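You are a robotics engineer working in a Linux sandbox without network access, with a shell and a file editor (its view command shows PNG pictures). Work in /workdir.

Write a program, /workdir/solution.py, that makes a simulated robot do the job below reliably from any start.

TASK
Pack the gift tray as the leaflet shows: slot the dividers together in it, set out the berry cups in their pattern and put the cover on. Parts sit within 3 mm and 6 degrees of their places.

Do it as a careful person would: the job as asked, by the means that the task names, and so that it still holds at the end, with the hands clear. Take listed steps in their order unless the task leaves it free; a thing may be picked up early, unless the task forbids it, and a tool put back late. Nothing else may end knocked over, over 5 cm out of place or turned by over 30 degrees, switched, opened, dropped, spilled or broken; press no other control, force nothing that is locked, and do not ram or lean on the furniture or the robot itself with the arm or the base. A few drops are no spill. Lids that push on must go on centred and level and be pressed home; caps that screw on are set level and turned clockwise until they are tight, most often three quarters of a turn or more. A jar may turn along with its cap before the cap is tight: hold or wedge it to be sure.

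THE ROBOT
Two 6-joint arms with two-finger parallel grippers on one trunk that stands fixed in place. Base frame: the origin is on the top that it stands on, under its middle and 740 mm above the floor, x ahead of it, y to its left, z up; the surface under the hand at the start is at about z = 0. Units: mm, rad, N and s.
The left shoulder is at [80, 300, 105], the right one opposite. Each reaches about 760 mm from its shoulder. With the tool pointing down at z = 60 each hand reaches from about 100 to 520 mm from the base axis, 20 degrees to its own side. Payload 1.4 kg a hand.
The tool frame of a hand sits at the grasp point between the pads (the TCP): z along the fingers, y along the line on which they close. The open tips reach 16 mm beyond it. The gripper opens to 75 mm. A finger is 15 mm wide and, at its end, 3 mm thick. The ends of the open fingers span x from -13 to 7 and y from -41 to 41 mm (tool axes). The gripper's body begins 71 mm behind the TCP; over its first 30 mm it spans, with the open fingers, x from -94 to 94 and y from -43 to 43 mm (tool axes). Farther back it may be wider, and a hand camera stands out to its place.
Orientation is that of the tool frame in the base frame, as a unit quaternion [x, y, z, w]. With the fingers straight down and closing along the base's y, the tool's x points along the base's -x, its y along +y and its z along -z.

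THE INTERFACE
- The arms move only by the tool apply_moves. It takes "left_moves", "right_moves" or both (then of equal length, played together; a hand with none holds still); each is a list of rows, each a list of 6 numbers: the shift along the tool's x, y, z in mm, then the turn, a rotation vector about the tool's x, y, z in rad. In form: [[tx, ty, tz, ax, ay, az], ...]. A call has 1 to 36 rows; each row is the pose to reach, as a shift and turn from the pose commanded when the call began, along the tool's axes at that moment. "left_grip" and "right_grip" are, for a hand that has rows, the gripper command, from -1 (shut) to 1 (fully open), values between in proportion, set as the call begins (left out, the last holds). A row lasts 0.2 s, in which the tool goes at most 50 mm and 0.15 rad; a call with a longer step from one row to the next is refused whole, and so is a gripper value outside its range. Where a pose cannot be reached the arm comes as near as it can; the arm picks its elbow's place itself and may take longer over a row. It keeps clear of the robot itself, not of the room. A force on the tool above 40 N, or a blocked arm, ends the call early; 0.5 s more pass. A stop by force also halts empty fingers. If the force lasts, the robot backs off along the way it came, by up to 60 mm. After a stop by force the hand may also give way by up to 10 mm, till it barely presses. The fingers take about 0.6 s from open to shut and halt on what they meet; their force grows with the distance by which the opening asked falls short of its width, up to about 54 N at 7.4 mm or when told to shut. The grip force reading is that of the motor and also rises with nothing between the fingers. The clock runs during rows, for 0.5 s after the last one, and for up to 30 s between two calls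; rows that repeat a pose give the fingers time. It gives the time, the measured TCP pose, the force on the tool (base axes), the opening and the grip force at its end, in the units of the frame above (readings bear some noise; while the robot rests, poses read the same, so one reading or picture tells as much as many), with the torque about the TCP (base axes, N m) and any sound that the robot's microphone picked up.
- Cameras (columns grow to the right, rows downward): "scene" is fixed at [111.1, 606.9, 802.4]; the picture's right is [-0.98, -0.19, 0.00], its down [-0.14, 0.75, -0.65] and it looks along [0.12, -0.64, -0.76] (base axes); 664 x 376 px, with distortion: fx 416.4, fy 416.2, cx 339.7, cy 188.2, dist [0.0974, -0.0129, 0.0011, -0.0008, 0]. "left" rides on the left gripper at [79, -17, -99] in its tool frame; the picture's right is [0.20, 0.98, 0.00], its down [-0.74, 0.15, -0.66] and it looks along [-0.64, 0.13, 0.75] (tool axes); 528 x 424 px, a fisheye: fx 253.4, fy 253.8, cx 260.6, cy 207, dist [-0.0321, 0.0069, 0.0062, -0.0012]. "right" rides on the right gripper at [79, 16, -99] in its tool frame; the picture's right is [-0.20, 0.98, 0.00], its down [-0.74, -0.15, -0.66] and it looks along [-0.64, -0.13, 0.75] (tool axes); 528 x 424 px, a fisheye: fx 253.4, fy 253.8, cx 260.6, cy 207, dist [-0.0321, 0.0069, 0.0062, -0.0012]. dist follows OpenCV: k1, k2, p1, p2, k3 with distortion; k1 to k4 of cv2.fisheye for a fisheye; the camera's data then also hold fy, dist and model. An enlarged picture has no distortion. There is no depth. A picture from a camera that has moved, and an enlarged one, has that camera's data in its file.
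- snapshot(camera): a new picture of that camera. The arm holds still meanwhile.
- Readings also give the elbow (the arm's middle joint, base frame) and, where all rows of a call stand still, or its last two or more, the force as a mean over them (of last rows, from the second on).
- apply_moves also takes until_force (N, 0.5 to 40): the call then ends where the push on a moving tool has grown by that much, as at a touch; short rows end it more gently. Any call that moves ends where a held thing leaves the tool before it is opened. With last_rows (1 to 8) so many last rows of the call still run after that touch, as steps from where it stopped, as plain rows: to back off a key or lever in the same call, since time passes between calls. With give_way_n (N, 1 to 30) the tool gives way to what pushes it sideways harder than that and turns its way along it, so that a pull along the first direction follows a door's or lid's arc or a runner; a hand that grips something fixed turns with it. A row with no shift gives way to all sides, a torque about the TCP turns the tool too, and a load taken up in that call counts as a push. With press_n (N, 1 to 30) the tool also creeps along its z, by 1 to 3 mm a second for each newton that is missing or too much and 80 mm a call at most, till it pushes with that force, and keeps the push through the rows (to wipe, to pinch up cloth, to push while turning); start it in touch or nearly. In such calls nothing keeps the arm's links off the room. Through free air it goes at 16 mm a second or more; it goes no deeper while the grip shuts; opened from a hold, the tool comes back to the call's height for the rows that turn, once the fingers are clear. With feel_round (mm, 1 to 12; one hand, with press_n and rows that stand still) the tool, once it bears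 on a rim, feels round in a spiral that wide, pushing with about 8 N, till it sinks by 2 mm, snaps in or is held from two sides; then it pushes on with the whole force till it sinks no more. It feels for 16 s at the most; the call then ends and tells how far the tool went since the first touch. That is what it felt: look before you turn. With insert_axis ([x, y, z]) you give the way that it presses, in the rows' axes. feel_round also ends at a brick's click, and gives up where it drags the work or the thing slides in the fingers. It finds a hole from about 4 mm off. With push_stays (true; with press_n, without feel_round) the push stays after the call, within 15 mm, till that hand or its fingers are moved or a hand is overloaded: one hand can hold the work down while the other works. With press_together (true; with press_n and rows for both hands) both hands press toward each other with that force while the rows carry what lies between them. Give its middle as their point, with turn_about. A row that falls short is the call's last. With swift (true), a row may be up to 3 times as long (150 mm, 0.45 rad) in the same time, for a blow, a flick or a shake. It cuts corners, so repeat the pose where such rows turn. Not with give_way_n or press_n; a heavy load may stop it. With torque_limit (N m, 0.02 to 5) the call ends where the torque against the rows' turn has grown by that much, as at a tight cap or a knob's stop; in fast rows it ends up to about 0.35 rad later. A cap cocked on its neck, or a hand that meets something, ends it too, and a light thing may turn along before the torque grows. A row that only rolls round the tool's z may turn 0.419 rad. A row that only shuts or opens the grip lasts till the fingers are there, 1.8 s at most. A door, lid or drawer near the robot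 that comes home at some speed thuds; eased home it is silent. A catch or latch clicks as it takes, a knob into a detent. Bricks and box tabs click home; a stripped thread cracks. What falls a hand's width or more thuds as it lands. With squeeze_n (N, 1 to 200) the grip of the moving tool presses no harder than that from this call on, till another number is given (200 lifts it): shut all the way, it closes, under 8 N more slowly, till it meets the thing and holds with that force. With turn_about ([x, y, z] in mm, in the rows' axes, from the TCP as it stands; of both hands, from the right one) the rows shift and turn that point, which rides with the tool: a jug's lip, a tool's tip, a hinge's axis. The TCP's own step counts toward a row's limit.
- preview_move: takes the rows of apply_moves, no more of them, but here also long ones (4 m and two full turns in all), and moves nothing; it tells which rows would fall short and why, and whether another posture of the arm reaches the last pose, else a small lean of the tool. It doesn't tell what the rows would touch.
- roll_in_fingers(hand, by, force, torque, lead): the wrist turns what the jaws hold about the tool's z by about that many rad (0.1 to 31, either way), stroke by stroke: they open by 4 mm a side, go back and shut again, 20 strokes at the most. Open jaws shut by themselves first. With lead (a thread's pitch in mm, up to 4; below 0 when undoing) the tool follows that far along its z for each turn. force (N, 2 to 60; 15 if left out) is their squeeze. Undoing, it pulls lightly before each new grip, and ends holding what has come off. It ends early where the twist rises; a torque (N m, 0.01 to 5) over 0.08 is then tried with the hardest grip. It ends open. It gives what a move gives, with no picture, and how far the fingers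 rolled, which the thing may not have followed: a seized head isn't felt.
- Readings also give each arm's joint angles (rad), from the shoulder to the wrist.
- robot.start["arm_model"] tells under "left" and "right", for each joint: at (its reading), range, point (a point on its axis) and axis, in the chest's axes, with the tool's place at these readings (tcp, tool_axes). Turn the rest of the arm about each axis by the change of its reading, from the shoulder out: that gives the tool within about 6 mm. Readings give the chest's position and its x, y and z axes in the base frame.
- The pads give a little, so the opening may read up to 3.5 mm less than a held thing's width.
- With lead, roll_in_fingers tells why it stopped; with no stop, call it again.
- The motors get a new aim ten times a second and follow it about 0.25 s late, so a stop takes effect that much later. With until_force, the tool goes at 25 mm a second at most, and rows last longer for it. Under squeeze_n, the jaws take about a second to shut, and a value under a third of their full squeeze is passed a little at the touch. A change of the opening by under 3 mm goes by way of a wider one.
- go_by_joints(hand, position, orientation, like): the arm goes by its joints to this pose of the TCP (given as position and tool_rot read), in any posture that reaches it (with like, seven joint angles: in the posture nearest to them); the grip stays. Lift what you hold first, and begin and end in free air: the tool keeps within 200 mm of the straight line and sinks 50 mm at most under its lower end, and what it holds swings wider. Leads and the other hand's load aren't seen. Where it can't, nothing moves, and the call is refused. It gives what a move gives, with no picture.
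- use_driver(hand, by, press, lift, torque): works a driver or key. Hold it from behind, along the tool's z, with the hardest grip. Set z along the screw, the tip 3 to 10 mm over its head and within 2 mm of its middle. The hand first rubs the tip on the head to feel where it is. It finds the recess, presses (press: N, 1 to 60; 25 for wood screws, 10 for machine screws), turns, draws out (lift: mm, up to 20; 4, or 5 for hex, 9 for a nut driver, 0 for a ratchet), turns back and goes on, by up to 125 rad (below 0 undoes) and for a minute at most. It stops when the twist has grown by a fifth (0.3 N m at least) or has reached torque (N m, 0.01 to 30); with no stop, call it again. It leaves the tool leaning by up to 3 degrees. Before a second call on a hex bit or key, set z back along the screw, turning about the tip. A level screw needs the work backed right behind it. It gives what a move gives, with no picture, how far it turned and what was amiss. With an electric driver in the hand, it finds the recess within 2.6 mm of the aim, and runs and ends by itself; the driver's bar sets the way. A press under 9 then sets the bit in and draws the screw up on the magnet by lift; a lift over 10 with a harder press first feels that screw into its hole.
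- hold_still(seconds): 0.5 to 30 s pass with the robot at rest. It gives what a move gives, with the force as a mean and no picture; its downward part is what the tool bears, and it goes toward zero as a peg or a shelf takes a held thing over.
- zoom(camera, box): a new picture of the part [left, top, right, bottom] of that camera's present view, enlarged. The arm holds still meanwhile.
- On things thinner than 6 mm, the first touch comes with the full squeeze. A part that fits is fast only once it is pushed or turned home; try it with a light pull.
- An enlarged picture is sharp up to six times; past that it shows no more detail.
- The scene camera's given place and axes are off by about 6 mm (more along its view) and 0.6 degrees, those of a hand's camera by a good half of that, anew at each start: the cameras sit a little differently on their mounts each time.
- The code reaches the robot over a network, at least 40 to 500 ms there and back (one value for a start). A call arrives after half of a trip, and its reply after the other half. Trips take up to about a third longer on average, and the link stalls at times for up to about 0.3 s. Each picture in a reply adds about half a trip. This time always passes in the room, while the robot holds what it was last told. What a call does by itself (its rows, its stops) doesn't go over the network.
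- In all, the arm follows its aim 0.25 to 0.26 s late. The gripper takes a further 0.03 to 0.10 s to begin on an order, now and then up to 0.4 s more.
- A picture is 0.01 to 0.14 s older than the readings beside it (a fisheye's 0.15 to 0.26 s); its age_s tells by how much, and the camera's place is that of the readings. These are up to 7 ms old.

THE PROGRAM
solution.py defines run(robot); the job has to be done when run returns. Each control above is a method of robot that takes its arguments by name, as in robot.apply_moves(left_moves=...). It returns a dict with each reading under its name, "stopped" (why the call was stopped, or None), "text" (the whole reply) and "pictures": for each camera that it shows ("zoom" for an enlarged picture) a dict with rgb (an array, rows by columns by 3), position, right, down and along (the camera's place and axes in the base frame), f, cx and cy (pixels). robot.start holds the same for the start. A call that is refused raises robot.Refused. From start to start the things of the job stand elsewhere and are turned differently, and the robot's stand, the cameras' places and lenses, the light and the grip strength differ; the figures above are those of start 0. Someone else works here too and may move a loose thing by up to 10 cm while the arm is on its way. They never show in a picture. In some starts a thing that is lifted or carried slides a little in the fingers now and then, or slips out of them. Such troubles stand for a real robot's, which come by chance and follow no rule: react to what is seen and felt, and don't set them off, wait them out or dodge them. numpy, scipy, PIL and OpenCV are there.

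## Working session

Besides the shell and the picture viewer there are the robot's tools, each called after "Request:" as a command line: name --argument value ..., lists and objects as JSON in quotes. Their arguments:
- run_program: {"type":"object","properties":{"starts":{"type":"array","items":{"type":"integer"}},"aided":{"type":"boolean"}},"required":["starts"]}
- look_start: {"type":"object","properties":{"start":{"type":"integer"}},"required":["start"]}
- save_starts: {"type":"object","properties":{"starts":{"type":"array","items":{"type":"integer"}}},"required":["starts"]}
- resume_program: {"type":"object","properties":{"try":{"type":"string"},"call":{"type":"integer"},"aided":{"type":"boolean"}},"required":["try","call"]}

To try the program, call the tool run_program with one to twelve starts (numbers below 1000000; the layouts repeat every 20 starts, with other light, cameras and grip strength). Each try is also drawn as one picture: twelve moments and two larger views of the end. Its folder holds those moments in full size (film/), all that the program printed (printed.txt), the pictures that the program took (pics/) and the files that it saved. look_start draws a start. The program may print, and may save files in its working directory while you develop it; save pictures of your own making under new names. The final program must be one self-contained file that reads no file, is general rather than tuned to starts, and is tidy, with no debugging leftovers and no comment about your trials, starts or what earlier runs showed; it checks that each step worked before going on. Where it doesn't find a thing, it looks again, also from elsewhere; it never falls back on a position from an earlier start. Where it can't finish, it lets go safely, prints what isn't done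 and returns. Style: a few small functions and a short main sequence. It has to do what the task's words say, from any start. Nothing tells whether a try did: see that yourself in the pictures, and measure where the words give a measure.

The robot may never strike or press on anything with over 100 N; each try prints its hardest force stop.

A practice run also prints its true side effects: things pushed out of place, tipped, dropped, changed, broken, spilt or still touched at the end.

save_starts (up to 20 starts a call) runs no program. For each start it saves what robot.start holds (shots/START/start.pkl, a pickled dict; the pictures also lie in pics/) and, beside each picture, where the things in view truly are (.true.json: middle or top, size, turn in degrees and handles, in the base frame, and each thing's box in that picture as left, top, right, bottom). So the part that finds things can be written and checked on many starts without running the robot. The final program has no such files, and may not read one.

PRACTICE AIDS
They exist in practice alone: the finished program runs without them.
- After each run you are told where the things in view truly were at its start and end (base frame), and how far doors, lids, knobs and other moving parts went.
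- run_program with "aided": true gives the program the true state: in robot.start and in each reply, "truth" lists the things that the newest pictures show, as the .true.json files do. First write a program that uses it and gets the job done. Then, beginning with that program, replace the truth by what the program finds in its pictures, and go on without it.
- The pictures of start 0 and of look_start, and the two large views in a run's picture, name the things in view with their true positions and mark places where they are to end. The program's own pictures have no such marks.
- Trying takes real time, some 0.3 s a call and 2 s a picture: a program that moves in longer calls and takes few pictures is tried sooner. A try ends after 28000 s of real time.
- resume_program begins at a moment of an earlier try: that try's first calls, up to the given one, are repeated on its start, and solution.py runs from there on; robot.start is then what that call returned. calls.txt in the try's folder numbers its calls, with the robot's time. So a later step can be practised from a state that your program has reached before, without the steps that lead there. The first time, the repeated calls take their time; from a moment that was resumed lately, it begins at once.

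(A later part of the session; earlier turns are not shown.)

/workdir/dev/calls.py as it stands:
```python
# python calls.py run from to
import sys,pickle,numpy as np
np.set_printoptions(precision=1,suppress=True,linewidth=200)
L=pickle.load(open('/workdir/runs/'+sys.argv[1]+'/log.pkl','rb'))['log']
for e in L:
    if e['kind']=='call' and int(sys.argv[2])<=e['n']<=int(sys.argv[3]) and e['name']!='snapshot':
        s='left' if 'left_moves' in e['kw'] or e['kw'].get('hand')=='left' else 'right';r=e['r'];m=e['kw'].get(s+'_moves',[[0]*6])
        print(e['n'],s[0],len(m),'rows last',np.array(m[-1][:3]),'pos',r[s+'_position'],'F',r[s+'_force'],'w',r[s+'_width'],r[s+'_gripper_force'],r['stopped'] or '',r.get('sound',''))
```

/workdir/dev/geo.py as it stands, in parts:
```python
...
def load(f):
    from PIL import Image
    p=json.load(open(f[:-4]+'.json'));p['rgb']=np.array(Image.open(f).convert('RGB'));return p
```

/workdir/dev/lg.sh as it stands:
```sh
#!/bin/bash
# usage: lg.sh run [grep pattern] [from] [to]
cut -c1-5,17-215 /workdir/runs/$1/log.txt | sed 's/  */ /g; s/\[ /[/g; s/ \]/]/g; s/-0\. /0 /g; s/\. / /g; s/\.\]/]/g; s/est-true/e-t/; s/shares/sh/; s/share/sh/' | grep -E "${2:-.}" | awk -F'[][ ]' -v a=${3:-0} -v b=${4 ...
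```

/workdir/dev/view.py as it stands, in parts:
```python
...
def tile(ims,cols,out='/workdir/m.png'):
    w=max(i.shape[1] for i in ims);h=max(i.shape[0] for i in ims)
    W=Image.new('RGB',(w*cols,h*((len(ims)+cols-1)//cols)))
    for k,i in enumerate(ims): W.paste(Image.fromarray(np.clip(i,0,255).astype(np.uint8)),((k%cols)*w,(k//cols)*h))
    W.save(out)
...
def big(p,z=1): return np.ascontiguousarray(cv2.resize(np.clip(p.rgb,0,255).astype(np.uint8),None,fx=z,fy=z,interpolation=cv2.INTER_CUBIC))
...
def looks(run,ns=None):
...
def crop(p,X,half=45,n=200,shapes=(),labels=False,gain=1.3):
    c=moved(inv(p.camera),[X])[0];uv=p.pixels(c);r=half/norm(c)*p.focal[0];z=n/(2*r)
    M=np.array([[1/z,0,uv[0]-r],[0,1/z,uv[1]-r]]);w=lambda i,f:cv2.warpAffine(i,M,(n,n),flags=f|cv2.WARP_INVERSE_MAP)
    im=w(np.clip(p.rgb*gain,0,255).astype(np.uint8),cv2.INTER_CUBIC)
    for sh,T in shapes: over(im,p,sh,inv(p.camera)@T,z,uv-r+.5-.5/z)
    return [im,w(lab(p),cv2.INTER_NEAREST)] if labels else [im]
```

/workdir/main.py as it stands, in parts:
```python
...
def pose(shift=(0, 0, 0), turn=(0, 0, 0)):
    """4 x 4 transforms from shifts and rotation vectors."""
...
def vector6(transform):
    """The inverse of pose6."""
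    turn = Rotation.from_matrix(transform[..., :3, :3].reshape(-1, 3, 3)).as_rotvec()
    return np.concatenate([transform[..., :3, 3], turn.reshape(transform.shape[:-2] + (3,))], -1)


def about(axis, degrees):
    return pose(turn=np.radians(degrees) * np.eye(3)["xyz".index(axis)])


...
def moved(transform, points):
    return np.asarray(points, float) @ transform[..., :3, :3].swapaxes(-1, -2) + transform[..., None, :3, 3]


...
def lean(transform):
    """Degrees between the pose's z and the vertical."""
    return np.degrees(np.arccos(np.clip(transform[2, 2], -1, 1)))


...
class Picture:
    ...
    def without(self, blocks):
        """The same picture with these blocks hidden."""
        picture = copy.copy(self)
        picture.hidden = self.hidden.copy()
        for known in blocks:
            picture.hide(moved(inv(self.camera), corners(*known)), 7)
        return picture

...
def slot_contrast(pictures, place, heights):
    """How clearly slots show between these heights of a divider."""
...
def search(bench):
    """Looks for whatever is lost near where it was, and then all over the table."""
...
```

```bash
cd /workdir; for s in 24 25; do echo == $s; dev/lg.sh 022_start$s 'DROP|FIND|PICK|PUT|HANDOVER|UNHOOKED|DONE|FAILED|NOT HOME|!!|END' | cut -c1-190 | head -50; done
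```

```text
== 24
[28 PICK gold divider [-30 255 12 0 0 90] 2 goals cost 16 left tilt 0
[39 DROP gold divider 0.7 12 [11 76 69 6 -15 -143]
[48 FIND gold divider ok lean 91 [6.4 78.4 33 12.1 123.8 -121.2] e-t [0.18 -0.64 0.74] tilt 90 yaw -1.0
[48 PICK cover [109 254 13 0 0 -0] 56 goals cost 171 left tilt 15
[59 PUT cover 56 left tilt 14
[81 PICK gold divider [6 79 33 12 124 -121] 2 goals cost inf left tilt 87
[81 FAILED no hand can reach the gold divider
[81 PICK gold divider [6 79 33 12 124 -121] 2 goals cost inf left tilt 87
[81 FAILED no hand can reach the gold divider
[81 PICK gold divider [6 79 33 12 124 -121] 2 goals cost inf left tilt 87
[81 FAILED no hand can reach the gold divider
[81 PICK gold divider [6 79 33 12 124 -121] 2 goals cost inf left tilt 87
[81 FAILED no hand can reach the gold divider
[81 PICK gold divider [6 79 33 12 124 -121] 2 goals cost inf left tilt 87
[81 FAILED no hand can reach the gold divider
[81 PICK gold divider [6 79 33 12 124 -121] 2 goals cost inf left tilt 87
[81 FAILED no hand can reach the gold divider
[81 PICK gold divider [6 79 33 12 124 -121] 2 goals cost inf left tilt 87
[81 FAILED no hand can reach the gold divider
[81 PICK gold divider [6 79 33 12 124 -121] 2 goals cost inf left tilt 87
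[81 FAILED no hand can reach the gold divider
[81 PICK gold divider [6 79 33 12 124 -121] 2 goals cost inf left tilt 87
[81 FAILED no hand can reach the gold divider
[81 PICK gold divider [6 79 33 12 124 -121] 2 goals cost inf left tilt 87
[81 FAILED no hand can reach the gold divider
[81 FAILED the gold divider is not in its place
[82 END cpu 124 {'in go_by_joints': 2, 'in apply_moves': 137, 'in snapshot': 40}
== 25
[28 PICK gold divider [-75 255 12 0 0 90] 2 goals cost 16 left tilt 0
[39 DROP gold divider 0.5 -12 [-23 127 82 0 19 -179]
[48 FIND gold divider ok lean 100 [-25.8 122.7 40.1 30.3 116.1 94.7] e-t [-0.66 -0.09 1.79] tilt 99 yaw -35.0
[48 PICK gold divider [-26 123 40 30 116 95] 20 goals cost 106 left OTHERGRIP tilt 12
[60 HANDOVER
[63 PICK gold divider [-63 -129 68 45 8 18] 46 goals cost 67 right tilt 45
[78 PUT gold divider 46 right tilt 46
[86 PICK gold divider [-31 -227 12 0 0 45] 2 goals cost 17 left tilt 0
[97 PUT gold divider 2 left tilt 0
[113 DONE gold divider [28.5 0] 0.20
[113 PICK cover [82 266 12 0 0 1] 56 goals cost 169 left tilt 15
[123 PUT cover 56 left tilt 14
[139 PICK gold divider [-30 255 12 0 0 90] 2 goals cost 16 left tilt 0
[150 DROP gold divider 0.1 6 [-29 230 68 5 4 72]
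[159 FIND gold divider ok lean 90 [-27.8 230 22.7 72.8 59.5 51.7] e-t [-0.42 -0.2 0.79] tilt 90 yaw -108.0
[159 PICK gold divider [-28 230 23 73 60 52] 20 goals cost 98 left OTHERGRIP tilt 6
[171 HANDOVER
[174 PICK gold divider [-1 -130 68 45 1 0] 52 goals cost 66 right ROLLED tilt 22
[187 PUT gold divider 52 right tilt 23
[199 PICK gold divider [15 -316 12 -1 0 -1] 2 goals cost 17 right tilt 11
[209 PUT gold divider 2 right tilt 11
[230 NOT HOME 3.1
[298 FAILED the tray was not found
[298 PUT gold divider 52 right tilt 12
[298 FAILED the gold divider can't be set down as it is held
[307 FIND gold divider lost lean 4 [-28.2 1.2 53.3 2.5 -3.2 89.6] e-t [-168.34 0.34 41.23] tilt 0 yaw -90.0
[313 FIND gold divider lost lean 4 [-28.2 1.2 53.3 2.5 -3.2 89.6] e-t [-168.34 0.34 41.23] tilt 0 yaw -90.0
[339 FIND gold divider lost lean 4 [-28.2 1.2 53.3 2.5 -3.2 89.6] e-t [-168.34 0.34 41.23] tilt 0 yaw -90.0
[365 FIND gold divider lost lean 4 [-28.2 1.2 53.3 2.5 -3.2 89.6] e-t [-168.34 0.34 41.23] tilt 0 yaw -90.0
[365 FAILED the tray was not found
[366 END cpu 59 {'in go_by_joints': 1, 'in apply_moves': 731, 'in snapshot': 149}
```

```bash
cd /workdir; dev/lg.sh 022_start34 'DROP|FIND|PICK|PUT|HANDOVER|UNHOOKED|DONE|FAILED|NOT HOME|!!|END' | cut -c1-170 | head -90
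```

```text
[28 PICK gold divider [-30 255 12 0 0 90] 2 goals cost 16 left tilt 0
[39 DROP gold divider 0.7 6 [11 76 77 2 -7 -144]
[48 FIND gold divider ok lean 90 [3.2 74.4 32.7 12.7 123.2 -122.8] e-t [-0.23 -0.56 0.63] tilt 90 yaw -2.0
[48 PICK gold divider [3 74 33 13 123 -123] 20 goals cost 100 left OTHERGRIP tilt 10
[61 HANDOVER
[64 PICK gold divider [-67 -175 97 45 0 0] 52 goals cost 63 right ROLLED tilt 23
[81 PUT gold divider 52 right tilt 23
[94 PICK gold divider [-74 -224 12 0 0 89] 2 goals cost 16 left tilt 0
[107 PUT gold divider 2 left tilt 0
[120 NOT HOME 3.9
[142 DONE gold divider [28.5 0] 0.18
[142 PICK gold divider [-75 255 12 0 0 90] 2 goals cost 16 left tilt 0
[153 DROP gold divider 0.7 12 [-42 76 82 5 -15 -143]
[162 FIND gold divider ok lean 89 [-52.9 94.7 46 89.3 4.2 4.1] e-t [0.36 -0.19 0.12] tilt 90 yaw 5.0
[162 PICK gold divider [-53 95 46 89 4 4] 20 goals cost 91 left OTHERGRIP tilt 1
[173 HANDOVER
[176 PICK gold divider [-67 -176 98 45 0 0] 52 goals cost 62 right ROLLED tilt 23
[190 PUT gold divider 52 right tilt 22
[206 PICK gold divider [-74 -224 12 0 0 90] 2 goals cost 16 left tilt 0
[219 PUT gold divider 2 left tilt 0
[233 DONE gold divider [-28.5 0] 0.12
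[237 PICK white divider [140 0 12 0 0 90] 2 goals cost 16 left tilt 0
[247 DROP white divider 0.9 -12 [14 25 68 -12 -1 9]
[256 FIND white divider ok lean 90 [8.7 55.4 46.4 89.7 7.1 7.5] e-t [0 -0.4 0.45] tilt 90 yaw -171.0
[256 PICK white divider [9 55 46 90 7 8] 20 goals cost 92 left OTHERGRIP tilt 0
[268 HANDOVER
[271 PICK white divider [-66 -174 99 45 0 0] 52 goals cost 63 right ROLLED tilt 22
[284 PUT white divider 52 right tilt 22
[298 PICK white divider [-75 -224 12 0 0 90] 2 goals cost 17 left tilt 0
[310 PUT white divider 2 left tilt 0
[323 NOT HOME 3.5
[335 NOT HOME 3.3
[346 UNHOOKED -2.0
[350 NOT HOME 3.3
[362 NOT HOME 3.1
[364 FAILED the white divider does not go home
[364 PUT white divider 52 left tilt 1
[375 PICK white divider [104 179 12 0 0 -45] 2 goals cost 16 left tilt 0
[386 PUT white divider 2 left tilt 0
[398 NOT HOME 3.1
[408 NOT HOME 3.2
[423 UNHOOKED -6.0
[427 NOT HOME 3.3
[440 NOT HOME 3.3
[442 FAILED the white divider does not go home
[442 PUT white divider 52 left tilt 1
[454 PICK white divider [105 180 12 0 0 -45] 2 goals cost 16 left tilt 0
[465 PUT white divider 2 left tilt 0
[477 NOT HOME 3.1
[491 NOT HOME 3.3
[501 UNHOOKED -2.0
[505 NOT HOME 3.3
[518 NOT HOME 3.1
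[520 FAILED the white divider does not go home
[520 PUT white divider 52 left tilt 2
[529 PICK white divider [106 180 12 0 0 -45] 2 goals cost 16 left tilt 0
[540 PUT white divider 2 left tilt 0
[549 UNHOOKED -2.0
[553 NOT HOME 3.4
[564 NOT HOME 3.3
[577 NOT HOME 3.4
[591 UNHOOKED -4.0
[595 NOT HOME 3.5
[597 FAILED the white divider does not go home
[597 PUT white divider 52 left tilt 1
[608 PICK white divider [105 180 12 0 0 -45] 2 goals cost 16 left tilt 0
[620 PUT white divider 2 left tilt 0
[629 NOT HOME 3.4
[640 NOT HOME 3.4
[653 NOT HOME 3.4
[667 NOT HOME 4.0
[669 FAILED the white divider does not go home
[669 PUT white divider 52 left tilt 8
[684 PICK white divider [104 181 12 0 0 -45] 2 goals cost 16 left tilt 0
[695 PUT white divider 2 left tilt 0
[706 NOT HOME 3.1
[717 NOT HOME 3.2
[732 NOT HOME 3.4
[742 UNHOOKED -2.0
[746 NOT HOME 3.2
[748 FAILED the white divider does not go home
[748 PUT white divider 52 left tilt 0
[758 PICK white divider [106 180 12 0 0 -45] 2 goals cost 16 left tilt 0
[768 PUT white divider 2 left tilt 0
[779 NOT HOME 3.2
[795 NOT HOME 3.5
[806 NOT HOME 3.4
[824 UNHOOKED -6.0
[828 NOT HOME 4.1
[830 FAILED the white divider does not go home
```

```bash
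cd /workdir; dev/lg.sh 022_start25 '.' 199 250 | cut -c1-200; python dev/calls.py 022_start25 214 236
```

```text
[199 look r sh 0.29 0.65 jump [-0.53 -0.74 -0.19 -0.1 0.16 -0.08] at [4 -316 84] tray [0.01 0.39 -0.06] e-t [0.48 -0.78 -0.5]
[199 measure gold divider True sh 0.68 [14.53 -315.75 11.95 -0.6 0.1 -0.68] e-t [-0.44 -0.6 -0.05] tilt 0 yaw 180.0
[199 PICK gold divider [15 -316 12 -1 0 -1] 2 goals cost 17 right tilt 11
[202 look r sh 0.37 0.78 jump [-0.1 -0.12 -0.13 -0.05 0.03 -0.01] at [4 -314 125] tray [0.05 0.31 0] e-t [0.01 -0.61 -0.5]
[202 measure gold divider True sh 0.85 [15.34 -316.29 11.89 -1.63 0.16 -0.37] e-t [0.38 -0.9 -0.12] tilt 0 yaw 180.0
[204 look r sh 0.30 0.57 jump [-0.2 -0.01 -0.17 -0.01 0.06 0.01] at [5 -315 74] tray [-0.04 0.12 -0.04] e-t [0.05 -0.69 -0.5]
[204 measure gold divider True sh 0.98 [14.55 -315.33 12.08 -0.34 0.15 -0.29] e-t [-0.41 -0.25 0.08] tilt 0 yaw 180.0
[209 look r sh 0.30 0.61 jump [-0.11 -0.14 -0.07 -0.02 0.04 -0.04] at [3 -315 79] tray [-0.16 0.05 -0.06] e-t [-0.04 -0.88 -0.5]
[209 inhand sh [0.98] w 1.5 [4.51 -0.05 -31.55 -0.01 11.12 -0.02] place [13.33 -315.14 48.59 -0.21 0.28 -0.29] e-t [-0.6 -0.09 0.59] tilt 0 yaw 180.0
[209 PUT gold divider 2 right tilt 11
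[216 look r sh 0.50 0.76 jump [-0.82 0.28 -1.22 0.08 0.04 0.16] at [-30 -10 76] tray [0.15 0.67 0.04] e-t [-0.16 -0.95 -0.5]
[216 inhand sh [0.96] w 1.2 [3.81 0.04 -32.79 -0.11 10.68 -0.02] place [-29.86 -0.29 44.55 0.39 -0.28 90.08] e-t [0.16 -1.39 2.55] tilt 0 yaw -90.0
[219 look r sh 0.50 0.74 jump [0.08 0.31 0.32 0.12 -0.06 0.02] at [-28 -8 81] tray [0.18 0.72 0.03] e-t [0.15 -0.33 -0.5]
[219 inhand sh [1] w 1.2 [3.9 0.03 -33.34 -0.19 11.18 0.01] place [-28.01 1.9 49.15 -0.34 0.18 90.05] e-t [-0.04 -1.02 2.15] tilt 1 yaw -90.0
[224 look r sh 0.52 0.75 jump [0.49 0 -0.32 0 -0.06 -0.02] at [-28 -10 82] tray [0.09 0.7 0.02] e-t [0.18 -0.28 -0.5]
[224 inhand sh [0.98] w 1.2 [3.94 0.01 -33.47 -0.23 10.99 0] place [-27.92 0.74 49.95 0.02 -0.28 89.96] e-t [0.04 -0.3 1.95] tilt 0 yaw -90.0
[226 look r sh 0.51 0.74 jump [-0.3 -0.08 0.38 0.01 0.02 -0.01] at [-28 -10 75] tray [0.16 0.74 0.12] e-t [0.09 -0.3 -0.5]
[226 inhand sh [0.98] w 1.2 [3.86 0 -33.8 -0.29 10.82 -0.09] place [-27.5 1.11 42.55 0.49 -0.99 89.78] e-t [-0.58 -1.12 0.55] tilt 2 yaw -90.0
[230 NOT HOME 3.1
[232 look r sh 0.00 0.00 jump [0 0 0 0 0 0] at [-28 -11 85] tray [0.16 0.74 0.12] 
[232 inhand sh [0.79] w 1.2 [5.2 0.08 -33.95 -0.22 8.75 -0.44] place [-28.23 1.23 53.26 2.55 -3.2 89.58] e-t [-0.34 -0.66 1.23] tilt 8 yaw -90.0
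[235 look l sh 0.86 0.00 jump [-0.36 0.29 -0.21 0.05 0.11 0.07] at [-12 -1 163] tray [0.16 0.74 0.12] 
[237 look l sh 0.61 0.00 jump [-0.38 0.24 -0.1 0.1 0.05 0.05] at [-7 25 161] tray [0.16 0.74 0.12] 
[239 look l sh 0.75 0.00 jump [-0.31 -0.46 -0.03 -0.05 0.03 -0.13] at [6 7 164] tray [0.16 0.74 0.12] 
[239 measure tray False sh 0.23 [-82 -573 0 0 0 -12] e-t [-11 -66 -13.5] tilt 16 yaw 162.0
[239 measure tray False sh 0.00 [-82 -573 0 0 0 -12] e-t [-11 -66 -13.5] tilt 16 yaw 162.0
[239 measure tray False sh 0.00 [-82 -573 0 0 0 -12] e-t [-11 -66 -13.5] tilt 16 yaw 162.0
[239 found all
[242 look r sh 0.77 0.01 jump [-0.19 -0.23 -0.37 0.13 0.09 0.03] at [-73 -568 163] tray [-82.17 -572.96 -11.97] e-t [-11 -66 -13.5]
[244 look r sh 0.78 0.00 jump [-0.13 -0.36 0.21 -0.01 -0.05 -0.1] at [-74 -568 164] tray [-82.36 -572.92 -11.94] e-t [-11.17 -65.96 -13.
[246 look r sh 0.80 0.01 jump [0.09 0.13 0.08 0.01 -0.03 0.07] at [-74 -568 165] tray [-82.61 -572.87 -11.9] e-t [-11.36 -65.92 -13.
[246 measure tray False sh 0.31 [-70 -501 0 0 0 -16] e-t [1 6 -13.5] tilt 16 yaw 162.0
[246 measure tray False sh 0.28 [-70 -501 0 0 0 -16] e-t [1 6 -13.5] tilt 16 yaw 162.0
[246 measure tray False sh 0.29 [-70 -501 0 0 0 -16] e-t [1 6 -13.5] tilt 16 yaw 162.0
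[246 found all
[249 look l sh 0.00 0.00 jump [0 0 0 0 0 -0] at [-9 26 162] tray [-70 -501 -16] 
214 r 3 rows last [0.7 0.3 0.2] pos [256.1, 127.6, 83.2] F [-1.0, -2.8, -1.5] w 1.2 32.0  
215 r 3 rows last [-0.5 -0.1  0.6] pos [256.4, 128.1, 80.6] F [1.0, 1.1, 0.3] w 1.2 31.5  
217 r 3 rows last [-1.7 -1.6 -3.2] pos [258.0, 130.1, 86.9] F [0.5, 1.4, -0.1] w 1.2 32.5  
218 r 3 rows last [0.3 0.2 1.1] pos [258.8, 129.9, 84.9] F [-1.1, -2.8, -1.0] w 1.2 31.9  
220 r 3 rows last [ 1.1 -0.1 -0.3] pos [257.2, 128.8, 83.7] F [0.3, 1.7, -0.1] w 1.2 31.7  
221 r 3 rows last [-0.3 -0.4 -0.9] pos [257.0, 128.3, 80.1] F [0.0, -1.9, -1.1] w 1.2 31.7  
222 r 3 rows last [-0.6 -0.5 -1.9] pos [257.6, 129.1, 83.2] F [-0.7, -0.4, 0.3] w 1.2 31.8  
223 r 3 rows last [-0.  -0.8 -0.6] pos [259.0, 128.6, 86.5] F [1.0, 1.7, 0.3] w 1.2 31.7  
225 r 14 rows last [ 3.   0.4 11.9] pos [258.9, 128.9, 79.0] F [-0.8, -0.9, -0.4] w 1.2 31.9  
227 r 24 rows last [ 4.3 -0.5 20.2] pos [258.9, 126.9, 66.7] F [-1.6, -2.2, 1.5] w 1.2 32.1  
228 r 18 rows last [0.9 0.4 3.9] pos [258.2, 127.3, 65.0] F [0.0, 0.3, 4.7] w 1.2 32.0  
229 r 24 rows last [2.  0.1 8.8] pos [257.4, 127.8, 64.0] F [0.0, 1.3, 6.1] w 1.2 32.2  
230 r 3 rows last [ -4.4   0.7 -24.7] pos [257.6, 127.6, 65.6] F [0.0, -0.2, -1.0] w 1.2 31.4  
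231 r 14 rows last [ -5.9  -0.9 -22.9] pos [257.9, 127.3, 89.2] F [-0.5, -1.7, -2.7] w 1.2 31.6  
233 r 28 rows last [ 446.3    9.7 -202.3] pos [241.6, -354.8, 164.1] F [0.0, -0.3, -2.4] w 1.2 32.4  
234 l 34 rows last [ 177.6 -277.4  -30.4] pos [282.9, 136.8, 160.4] F [1.2, 0.1, -0.9] w 39.9 0.0  
236 l 15 rows last [  9.9 -21.2   2.7] pos [285.9, 159.9, 158.3] F [0.5, -0.7, -0.1] w 39.9 0.1  
```

```bash
cd /workdir; cat dev/vw.py dev/view.py dev/t32.py; dev/lg.sh 022_start34 '.' 247 300 | cut -c1-200
```

```text
# python vw.py run n1 n2 ... : crops around the measured/held part with overlay + labels
from view import *
def part_of(e):
    n=e['name']
    s=Cup(n,dict(d=DARK,w=WHITE,p=PINK)[n[0]]) if 'cup' in n else Strip(n,GOLD if 'gold' in n else WHITE,(0,0)) if 'div' in n else Cover()
    s.place=e['place'];s.shape=s.shapes[0];return s
if __name__=='__main__':
    run=sys.argv[1];ns=[int(a) for a in sys.argv[2:]]
    L=pickle.load(open('/workdir/runs/'+run+'/log.pkl','rb'))['log'];P={p.n:p for p in looks(run,ns)};ims=[]
    for n in ns:
        e=next(e for e in L if e['kind'] in('hand','measure') and e['n']==n and e['name']!='tray');s=part_of(e)
        c=isinstance(s,Cup)
        a=crop(P[n],moved(s.place,[(0,0,25 if c else 20)])[0],50 if c else 110,260,[(s.shape,s.place)],True)
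        cv2.putText(a[0],str(n),(3,14),0,.5,(255,255,0));ims+=a
    tile(ims,4 if len(ns)<5 else 6)
import sys,pickle,glob,json,os
sys.path.insert(0,'/workdir')
from main import *
from PIL import Image
np.set_printoptions(linewidth=200,precision=2,suppress=True)
PAL={TEAL:(0,150,150),PURPLE:(130,0,220),WOOD:(200,160,60),WHITE:(255,255,255),PINK:(255,150,200),DARK:(120,50,0),LEAF:(0,220,0),RED:(255,0,0),RIBBON:(255,0,130),BLACK:(0,0,0),OTHER:(100,100,255)}
def lab(p):
    o=np.zeros(p.labels.shape+(3,),np.uint8)
    for k,c in PAL.items(): o[p.labels==k]=c
    o[p.hidden>0]=o[p.hidden>0]//3+40;return o
def tile(ims,cols,out='/workdir/m.png'):
    w=max(i.shape[1] for i in ims);h=max(i.shape[0] for i in ims)
    W=Image.new('RGB',(w*cols,h*((len(ims)+cols-1)//cols)))
    for k,i in enumerate(ims): W.paste(Image.fromarray(np.clip(i,0,255).astype(np.uint8)),((k%cols)*w,(k//cols)*h))
    W.save(out)
def over(im,p,shape,seen,z=1,off=(0,0),reach=2):
    P,n,i,o=shape.outline(p,seen)
    if not len(P): return im
    uv=p.pixels(moved(seen,P));d=p.edges(uv,n,i,o,reach,shape.by_light)
    for u,e in zip(uv,d): cv2.circle(im,tuple(np.round((u-off+.5)*z-.5).astype(int)),0 if z<2 else 1,(255,0,0) if np.isnan(e) else (0,255,0) if abs(e)<1.2 else (255,255,0),-1)
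    return im
def big(p,z=1): return np.ascontiguousarray(cv2.resize(np.clip(p.rgb,0,255).astype(np.uint8),None,fx=z,fy=z,interpolation=cv2.INTER_CUBIC))
def rawpic(f):
    p=json.load(open(f[:-4]+'.json'));p['rgb']=np.array(Image.open(f).convert('RGB'));return p
def looks(run,ns=None):
    run=run if '/' in run else '/workdir/runs/'+run
    out=[]
    L=pickle.load(open(run+'/log.pkl','rb'))['log'];F=sorted((f for f in glob.glob(run+'/pics/*.png') if '/000_' not in f),key=lambda f:int(os.path.basename(f).split('_')[0]))
    N=[e['n'] for e in L if e['kind']=='call' and e['name'] in ('snapshot','zoom')];F=dict(zip(N,F[len(F)-len(N):]))
    for e in L:
        if e['kind']=='look' and (ns is None or e['n'] in ns):
            p=Picture(rawpic(F[e['n']]),e['cast'].copy());hide_gripper(p,e['lens'],e['width'])
            p.camera=e['camera'];p.e=e;p.n=e['n'];p.share=e['share'];out.append(p)
    return out
def mosaic(P,z=0,xr=(500,-400),yr=(900,-800),res=2):
    x,y=np.meshgrid(np.arange(xr[0],xr[1],-res),np.arange(yr[0],yr[1],-res),indexing='ij');X=np.stack([x,y,x*0+z],-1);S=0;W=1e-12
    for p in P:
        uv=p.pixels(moved(inv(p.camera),X.reshape(-1,3))).reshape(*x.shape,2).astype(np.float32)
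        w=(p.labels_at(uv)>0)*(200/norm(X-p.camera[:3,3],axis=-1))**10
        S=S+cv2.remap(p.rgb,uv,None,cv2.INTER_LINEAR)*w[...,None];W=W+w[...,None]
    o=np.ascontiguousarray(np.clip(S/W*1.3,0,255).astype(np.uint8))
    for v in range(-800,901,100):
        c=int((yr[0]-v)/res);cv2.line(o,(c,0),(c,8),(255,0,0));cv2.putText(o,str(v),(c-14,20),0,.35,(255,0,0))
        c=int((xr[0]-v)/res);cv2.line(o,(0,c),(8,c),(255,0,0));cv2.putText(o,str(v),(10,c+4),0,.35,(255,0,0))
    return o
def truth(s):
    T={}
    for f in glob.glob(f'/workdir/shots/{s%20}/pics/*.true.json'):
        for t in json.load(open(f))['things']: T[tuple(t['centre'])]=t
    o=np.array(max(c for c in T if 'strip' in T[c]['name']))*(1,1,0)-(185,0,0)
    return o,[dict(t,at=np.array(c)-o) for c,t in T.items()]
def crop(p,X,half=45,n=200,shapes=(),labels=False,gain=1.3):
    c=moved(inv(p.camera),[X])[0];uv=p.pixels(c);r=half/norm(c)*p.focal[0];z=n/(2*r)
    M=np.array([[1/z,0,uv[0]-r],[0,1/z,uv[1]-r]]);w=lambda i,f:cv2.warpAffine(i,M,(n,n),flags=f|cv2.WARP_INVERSE_MAP)
    im=w(np.clip(p.rgb*gain,0,255).astype(np.uint8),cv2.INTER_CUBIC)
    for sh,T in shapes: over(im,p,sh,inv(p.camera)@T,z,uv-r+.5-.5/z)
    return [im,w(lab(p),cv2.INTER_NEAREST)] if labels else [im]
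# rebuild a bench with the arm errors of a logged run
from view import *
import t25
def logged(run,n):
    s=int(run.split('start')[1]);b=t25.bench(s%20);L=pickle.load(open('/workdir/runs/'+run+'/log.pkl','rb'))['log']
    for e in L:
        if e['kind']=='look' and e['n']<=n:
            a=b.arms[SIDES.index(e['side'])];a.errors,a.stand,a.lens=e['errors'],e['stand'],e['lens']
    return b
if __name__=='__main__':
    b=logged('019_start20',106);part=b.parts[3];b.parts[2].place=pose((0,28.5,17))
    for a in b.arms:
        print(a.side,(a.errors[OFFSET]*57.3).round(1),a.limits.round(2).tolist())
        for tilt in (-45,-30,-15,0,15):
            row=[]
            for x in (-55,-35,-8,20,35,55):
                for t in part.TURNS:
                    g=part.place@t@pose((x,0,24))@DOWN@about('y',tilt)@pose((0,0,-10))
                    q,s=a.solve(np.array([g,raised(g,35)]));r=b.clearance(a,q,b.obstacles(a,part),9).min()
                    row.append('%3.0f/%3.0f'%(s.max(),r))
            print(tilt,*row)
[247 look l sh 0.63 0.74 jump [1.08 -0.12 0.29 -0.06 -0.26 0.04] at [139 -8 78] tray [0.34 -0.19 -0.02] e-t [-0.5 0.03 -0.5]
[247 inhand sh [0.92] w 1.5 [7.85 0.04 -29.61 -0.12 0.36 -0.07] place [139.05 -0.29 47.95 0 0.17 89.84] e-t [1.08 -1.26 0.95] tilt 0 yaw -90.0
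[247 DROP white divider 0.9 -12 [14 25 68 -12 -1 9]
[252 look l sh 0.78 0.84 jump [0.23 0.32 -0.01 0.12 -0.13 -0.01] at [25 69 156] tray [0.59 -0.11 -0.01] e-t [-0.66 -0.19 -0.5]
[254 look l sh 0.68 0.68 jump [-0.49 0.54 -0.46 0.07 0.17 0.09] at [1 48 161] tray [0.65 0.05 -0.03] e-t [-0.41 -0.11 -0.5]
[256 look l sh 0.77 0.71 jump [0.13 -0.02 0.17 -0.06 -0.04 0.11] at [-4 6 161] tray [0.7 0.05 0.05] e-t [-0.35 0.05 -0.49]
[256 FIND white divider ok lean 90 [8.7 55.4 46.4 89.7 7.1 7.5] e-t [0 -0.4 0.45] tilt 90 yaw -171.0
[256 found all
[256 PICK white divider [9 55 46 90 7 8] 20 goals cost 92 left OTHERGRIP tilt 0
[259 look l sh 0.70 0.84 jump [-0.26 -0.2 0.23 0.08 -0.04 -0.1] at [55 49 124] tray [0.86 0.24 -0] e-t [-0.3 0.05 -0.49]
[259 measure white divider True sh 0.87 [8.77 55.5 46.82 89.77 6.87 7.59] e-t [0.01 -0.32 0.84] tilt 90 yaw -171.0
[261 look l sh 0.66 0.80 jump [0.08 -0.05 -0.44 -0.06 0 -0] at [55 49 96] tray [0.95 0.18 -0.03] e-t [-0.14 0.24 -0.49]
[261 measure white divider True sh 0.82 [8.69 55.43 46.88 89.78 6.84 7.6] e-t [-0.07 -0.39 0.89] tilt 90 yaw -171.0
[268 look l sh 0.63 0.81 jump [0.53 0.19 -0.27 -0.03 -0.08 0.08] at [57 49 90] tray [0.94 0 -0.11] e-t [-0.05 0.18 -0.49]
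[268 inhand sh [0.78] w 27.7 [-46.46 14.01 -9.03 90.58 -0.12 0.32] place [9.45 55.27 80.26 90.34 6.79 7.9] e-t [-1.28 -0.55 0.14] tilt 90 yaw -170.0
[268 HANDOVER
[271 look l sh 0.72 0.69 jump [-0.37 0.01 -0.3 0.08 0.18 0.07] at [-20 -178 115] tray [0.98 0.11 -0.21] e-t [-0.06 0 -0.49]
[271 inhand sh [0.65] w 27.7 [-46.33 13.95 -9.21 90.1 -0.12 0.33] place [-66.36 -174.32 99.09 44.78 0.26 0.2] e-t [-0.28 -0.18 0.03] tilt 135 yaw -180.0
[271 PICK white divider [-66 -174 99 45 0 0] 52 goals cost 63 right ROLLED tilt 22
[274 look r sh 0.57 0.60 jump [0.59 -0.57 -0.52 -0.13 0.02 -0.19] at [-79 -210 162] tray [0.6 0.06 0.11] e-t [-0.02 0.11 -0.49]
[274 measure white divider True sh 0.53 [-66.36 -174.69 99.04 44.95 0.36 -0.12] e-t [-1.29 -0.58 -0.05] tilt 135 yaw -180.0
[276 look r sh 0.59 0.59 jump [-0.98 0.61 0.44 0.15 0.06 0.16] at [-77 -204 152] tray [0.7 -0.44 0.18] e-t [-0.41 0.06 -0.49]
[276 measure white divider True sh 0.59 [-66.36 -174.94 98.89 44.96 0.32 -0.1] e-t [-1.3 -0.83 -0.21] tilt 135 yaw -180.0
[284 look r sh 0.63 0.72 jump [-0.17 0.01 0.41 0.05 -0.07 0.1] at [-76 -191 162] tray [0.85 0.17 0.26] e-t [-0.3 -0.44 -0.49]
[284 inhand sh [0.64] w 0.8 [4.13 0.03 -32.01 -0.01 10.82 0.01] place [-65.95 -180.36 132.69 19.91 0.22 -0.02] e-t [-0.9 -1.13 1.85] tilt 160 yaw 180.0
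[284 PUT white divider 52 right tilt 22
[289 look r sh 0.51 0.49 jump [0.06 -0.04 -0.12 -0.05 0.03 0.06] at [-74 -236 73] tray [0.59 -0.05 0.12] e-t [-0.15 0.17 -0.49]
[289 inhand sh [0.98] w 0.8 [3.8 0.04 -31.79 0.02 10.76 0.07] place [-74.17 -226.1 42.66 -0.04 0.35 90.3] e-t [-0.12 -0.04 2.66] tilt 179 yaw -90.0
[292 look r sh 0.47 0.53 jump [0.32 -0.2 0.08 -0.01 -0.02 -0.12] at [-75 -235 74] tray [0.18 0.03 0.02] e-t [-0.41 -0.05 -0.49]
[292 inhand sh [0.96] w 0.8 [3.92 0.08 -31.7 0.06 10.63 0.09] place [-74.61 -224.99 43.98 0.07 -0.07 90.08] e-t [-0.61 -0.01 2.98] tilt 179 yaw -90.0
[298 look r sh 0.49 0.53 jump [0.07 -0.22 -0.13 -0.05 0.01 -0.03] at [-77 -233 82] tray [0.47 -0.17 0] e-t [-0.82 0.03 -0.49]
[298 measure white divider True sh 0.60 [-75.26 -223.78 12.21 0.13 0.39 89.76] e-t [-0.18 1.27 0.21] tilt 180 yaw -90.0
[298 PICK white divider [-75 -224 12 0 0 90] 2 goals cost 17 left tilt 0
```

```bash
cd /workdir/dev; cat > t40.py <<'E'
from view import *
run='022_start34';P=looks(run,[252,254,256,259,261,298])
L=pickle.load(open('/workdir/runs/'+run+'/log.pkl','rb'))['log']
e=[e for e in L if e['kind']=='find' and e['n']==256][0]
ims=[]
for p in P[:5]:
    ims+=crop(p,moved(e['place'],[(0,0,14)])[0],70,400,gain=1.0)
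    print(p.n,slot_contrast([p],e['place'],(17,25)),slot_contrast([p],e['place'],(3,11)),slot_contrast([p.without(e['others'])],e['place'],(17,25)),slot_contrast([p.without(e['others'])],e['place'],(3,11)))
ims+=crop(P[5],(-75,-224,26),70,400,gain=1.0)
tile(ims,3)
E
python t40.py
```

```text
252 589.459 4.266905 0.0 0.0
254 341.50662 5.927685 0.0 0.0
256 362.6922 4.311085 0.0 0.0
259 492.5766 5.3052197 0.0 0.0
261 516.6305 6.763856 0.0 0.0
```

View /workdir/m.png

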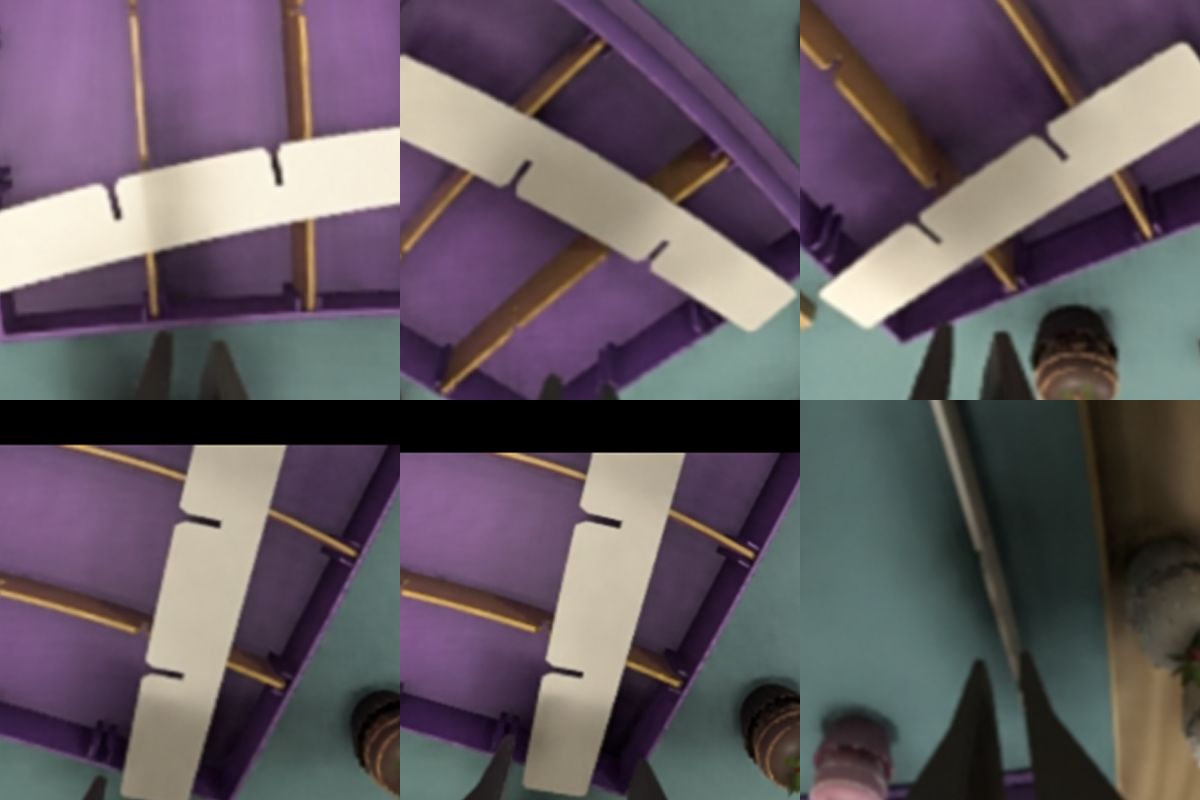

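```bash
cd /workdir/dev; cat > t40.py <<'E'
from view import *
run='022_start25';P=looks(run,[224,226,232])
ims=[big(p,1)*1.3 for p in P]
for p in P:
    ims+=crop(p,(-28,80,45),25,424,gain=1.5)
tile(ims,3)
L=pickle.load(open('/workdir/runs/'+run+'/log.pkl','rb'))['log']
for e in L:
    if e['kind']=='look' and e['n'] in (216,219,224,226,232): print(e['n'],[ (t['name'],t['centre'],t['yaw'],t['tilt']) for t in e['truth'] if 'strip' in t['name'] or t['name']=='gift tray'])
E
python t40.py; ls ../runs/022_start25/film
```

```text
216 [('divider strip', [319.0, 131.0, 31.0], 90.0, 0), ('divider strip', [260.0, 131.0, 56.0], -90.0, 0), ('divider strip', [430.0, 130.0, 26.0], -90.0, 0), ('divider strip', [475.0, 130.0, 26.0], -90.0, 0), ('gift tray', [290.0, 131.0, 29.0], -90.0, 0)]
219 [('divider strip', [319.0, 131.0, 31.0], 90.0, 0), ('divider strip', [262.0, 133.0, 61.0], -90.0, 1), ('divider strip', [430.0, 130.0, 26.0], -90.0, 0), ('divider strip', [475.0, 130.0, 26.0], -90.0, 0), ('gift tray', [290.0, 131.0, 29.0], -90.0, 0)]
224 [('divider strip', [319.0, 131.0, 31.0], 90.0, 0), ('divider strip', [262.0, 131.0, 62.0], -90.0, 0), ('divider strip', [430.0, 130.0, 26.0], -90.0, 0), ('divider strip', [475.0, 130.0, 26.0], -90.0, 0), ('gift tray', [290.0, 131.0, 29.0], -90.0, 0)]
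226 [('divider strip', [319.0, 131.0, 31.0], 90.0, 0), ('divider strip', [263.0, 132.0, 56.0], -90.0, 2), ('divider strip', [430.0, 130.0, 26.0], -90.0, 0), ('divider strip', [475.0, 130.0, 26.0], -90.0, 0), ('gift tray', [290.0, 131.0, 29.0], -90.0, 0)]
232 [('divider strip', [319.0, 132.0, 52.0], 91.0, 3), ('divider strip', [262.0, 131.0, 66.0], -90.0, 8), ('divider strip', [430.0, 130.0, 26.0], -90.0, 0), ('divider strip', [475.0, 130.0, 26.0], -90.0, 0), ('gift tray', [290.0, 131.0, 51.0], -89.0, 3)]
00_0s.png
01_33s.png
02_76s.png
03_109s.png
04_139s.png
05_181s.png
06_244s.png
07_310s.png
08_391s.png
09_496s.png
10_657s.png
11_775s.png
```

View /workdir/m.png

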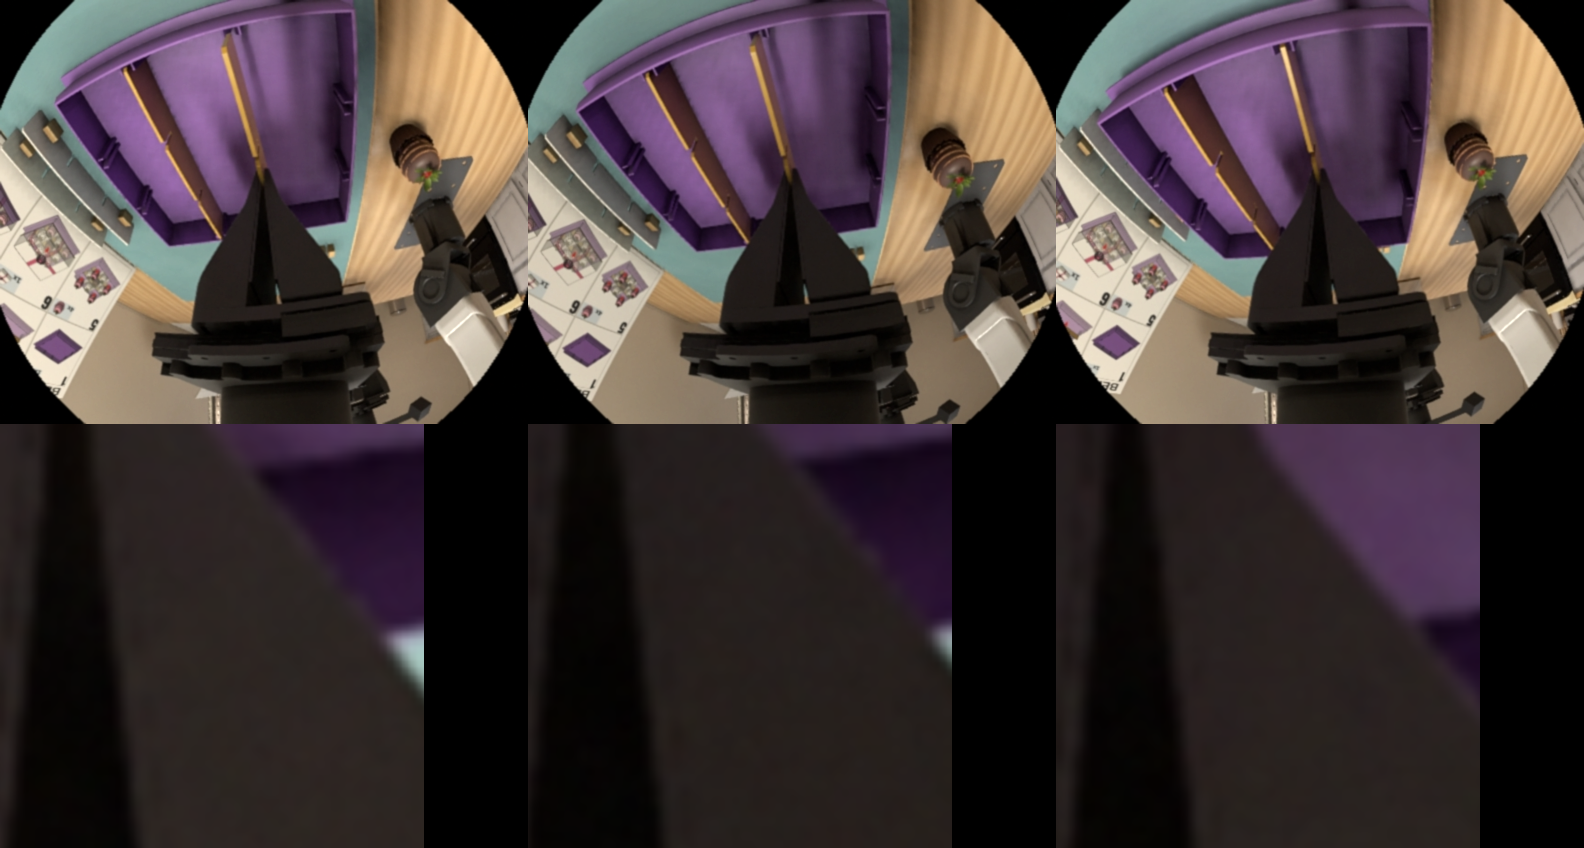

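```bash
cd /workdir/dev; cat > t41.py <<'E'
# thread statistics: last in-hand looks before strip is seated
from view import *
import re
for run in sorted(glob.glob('/workdir/runs/%s_*'%sys.argv[1])):
    L=pickle.load(open(run+'/log.pkl','rb'))['log'];lines=open(run+'/log.txt').read().split('\n')
    ev=[(int(l[1:].split()[0]),l) for l in lines if re.search('DONE|NOT HOME|UNHOOKED',l)]
    looks_={e['n']:e for e in L if e['kind']=='look'};prev=None
    for e in L:
        if e['kind']=='hand' and 'div' in e['name']:
            lk=looks_[e['n']];T=inv(lk['tray'])@e['place']
            if abs(T[:2,3]).max()<35 and lean(T)<10:
                g=min([pose((x,y,17))@about('z',a) for x,y,A in ((28.5,0,(90,-90)),(-28.5,0,(90,-90)),(0,28.5,(0,180)),(0,-28.5,(0,180))) for a in A],key=lambda g:norm(vector6(inv(g)@T)*[1,1,0,50,50,50]))
                v=vector6(inv(g)@T)*[1,1,1,57.3,57.3,57.3]
                if v[2]<27 and prev is not None and e['n']-prev[0]<=3:
                    nxt=[l for n,l in ev if n>=e['n']][:1]
                    if run.endswith('34') and e['n']>400: continue
                    print(run[-2:],e['n'],lk['side'][0],e['name'][0],'before',prev[1].round(1),'after',v.round(1),nxt[0][17:32] if nxt else '')
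                prev=(e['n'],v)
E
python t41.py 022 | sed 's/  */ /g; s/\[ /[/g; s/ \]/]/g'
```

```text
21 136 l g before [-0.2 -0.7 31.3 -0.2 0.4 0.] after [-1.1 -0.4 20.4 -0.1 -0.5 0.1] DONE gold divid
21 233 l g before [0.8 -0.4 31.9 0.1 0.2 -0.3] after [-1. 0.4 19.3 -0.1 0.6 0.1] DONE gold divid
21 335 l w before [-0.8 0.2 31.4 0. 1.1 0.1] after [-1.3 0.2 19. -0.3 0.4 0.1] DONE white divi
21 428 l w before [0.2 0.7 31.3 0.1 0.5 0.2] after [-0.2 0.3 19.7 -0.1 0.7 0.1] DONE white divi
22 112 l g before [-0.6 -0.4 31.5 0. -0.2 0.1] after [-0.8 -0.1 19.4 -0.1 0.8 0.3] DONE gold divid
22 213 l g before [-0.9 -0.5 31.6 -0.1 0.4 -0.2] after [0.6 0.3 25.1 0.5 -1. -0.2] DONE gold divid
22 304 l w before [-0.6 0.3 32.4 -0. 0.4 0.1] after [0.1 0.2 20.2 -0.3 -0. -0.1] DONE white divi
22 392 r w before [-0.6 -0.8 31.5 -0.2 0.5 -0.3] after [-0.1 -0.1 14. -0.2 -0.2 0.2] DONE white divi
25 107 l g before [-0.4 0.1 32. -0.2 0.1 0.1] after [-1.2 -0.4 19.1 0.1 -0.4 0.1] DONE gold divid
25 226 r g before [0. -0.5 32.9 -0.2 -0.2 -0.1] after [0.4 -0.8 25.6 -0.3 -0.9 -0.3] NOT HOME 3.1
27 114 l g before [-0.9 -0.5 31.7 0. 1. 0.1] after [-0.5 -0.6 20.6 0.1 0.5 0.1] DONE gold divid
27 224 l g before [-0.1 -0.3 31.9 0. 0.5 -0.1] after [-0.9 -0. 18.9 -0.1 -0.4 0.3] DONE gold divid
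27 289 l w before [-0.3 0.4 32.6 -0.1 0.3 0.3] after [-0.9 0.2 19.5 0.1 0.9 0.2] DONE white divi
31 71 l g before [-0.6 0.2 31.4 0.1 0.7 -0.] after [-1. -0.4 19.7 -0.1 -0.2 0.1] DONE gold divid
31 154 l g before [0.1 -0.7 32.6 0.2 -0.2 -0.1] after [-0.9 -0.4 17.4 -0.3 0.5 0.] DONE gold divid
31 240 l w before [-0.7 0.1 31.9 0. -0.2 -0.3] after [-0.5 -0.2 19.8 0.1 0.5 0.1] DONE white divi
33 107 r g before [-0. 0.1 32.8 -0.2 -0.7 -0.2] after [-1.1 -0.2 20.2 -0.1 0.1 0.] DONE gold divid
33 219 r g before [0.4 0.2 32.9 -0.1 0.1 0.] after [-1.2 0.1 16.1 0.1 0.1 -0.] DONE gold divid
34 136 l g before [1.1 0.3 31.5 0.1 -0.1 0.1] after [-1. 0.1 20. 0. 0.7 0.] DONE gold divid
34 229 l g before [-0.9 0.7 31.3 -0. 0.5 0.1] after [-1.1 0. 19.7 -0.2 0.2 0.1] DONE gold divid
34 319 l w before [0.1 0.3 32. -0.1 -0.7 -0.] after [-1. -0.4 19.1 0.3 -0.6 -0.3] NOT HOME 3.5
34 331 l w before [-0.5 -0.2 32.9 -0.2 -0.2 -0.1] after [-0.2 -0.1 18.5 -0. 0.1 -0.] NOT HOME 3.3
34 343 l w before [0.2 0.2 31.7 -0.1 -0.1 0.2] after [4.1 0.2 22.8 -0.2 -3.5 0.4] UNHOOKED -2.0
34 346 l w before [4.1 0.2 22.8 -0.2 -3.5 0.4] after [-1.1 -0.1 17.8 0.2 -0.4 -0.] UNHOOKED -2.0
34 358 l w before [0.4 0.3 32.6 -0.2 -0.1 0.2] after [-0. -0.1 17.6 -0. 0.1 0.] NOT HOME 3.1
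34 394 l w before [0.3 0.5 31.7 0. -0. 0.1] after [-0.4 0.1 19.2 0.1 -0.3 0.] NOT HOME 3.1
```

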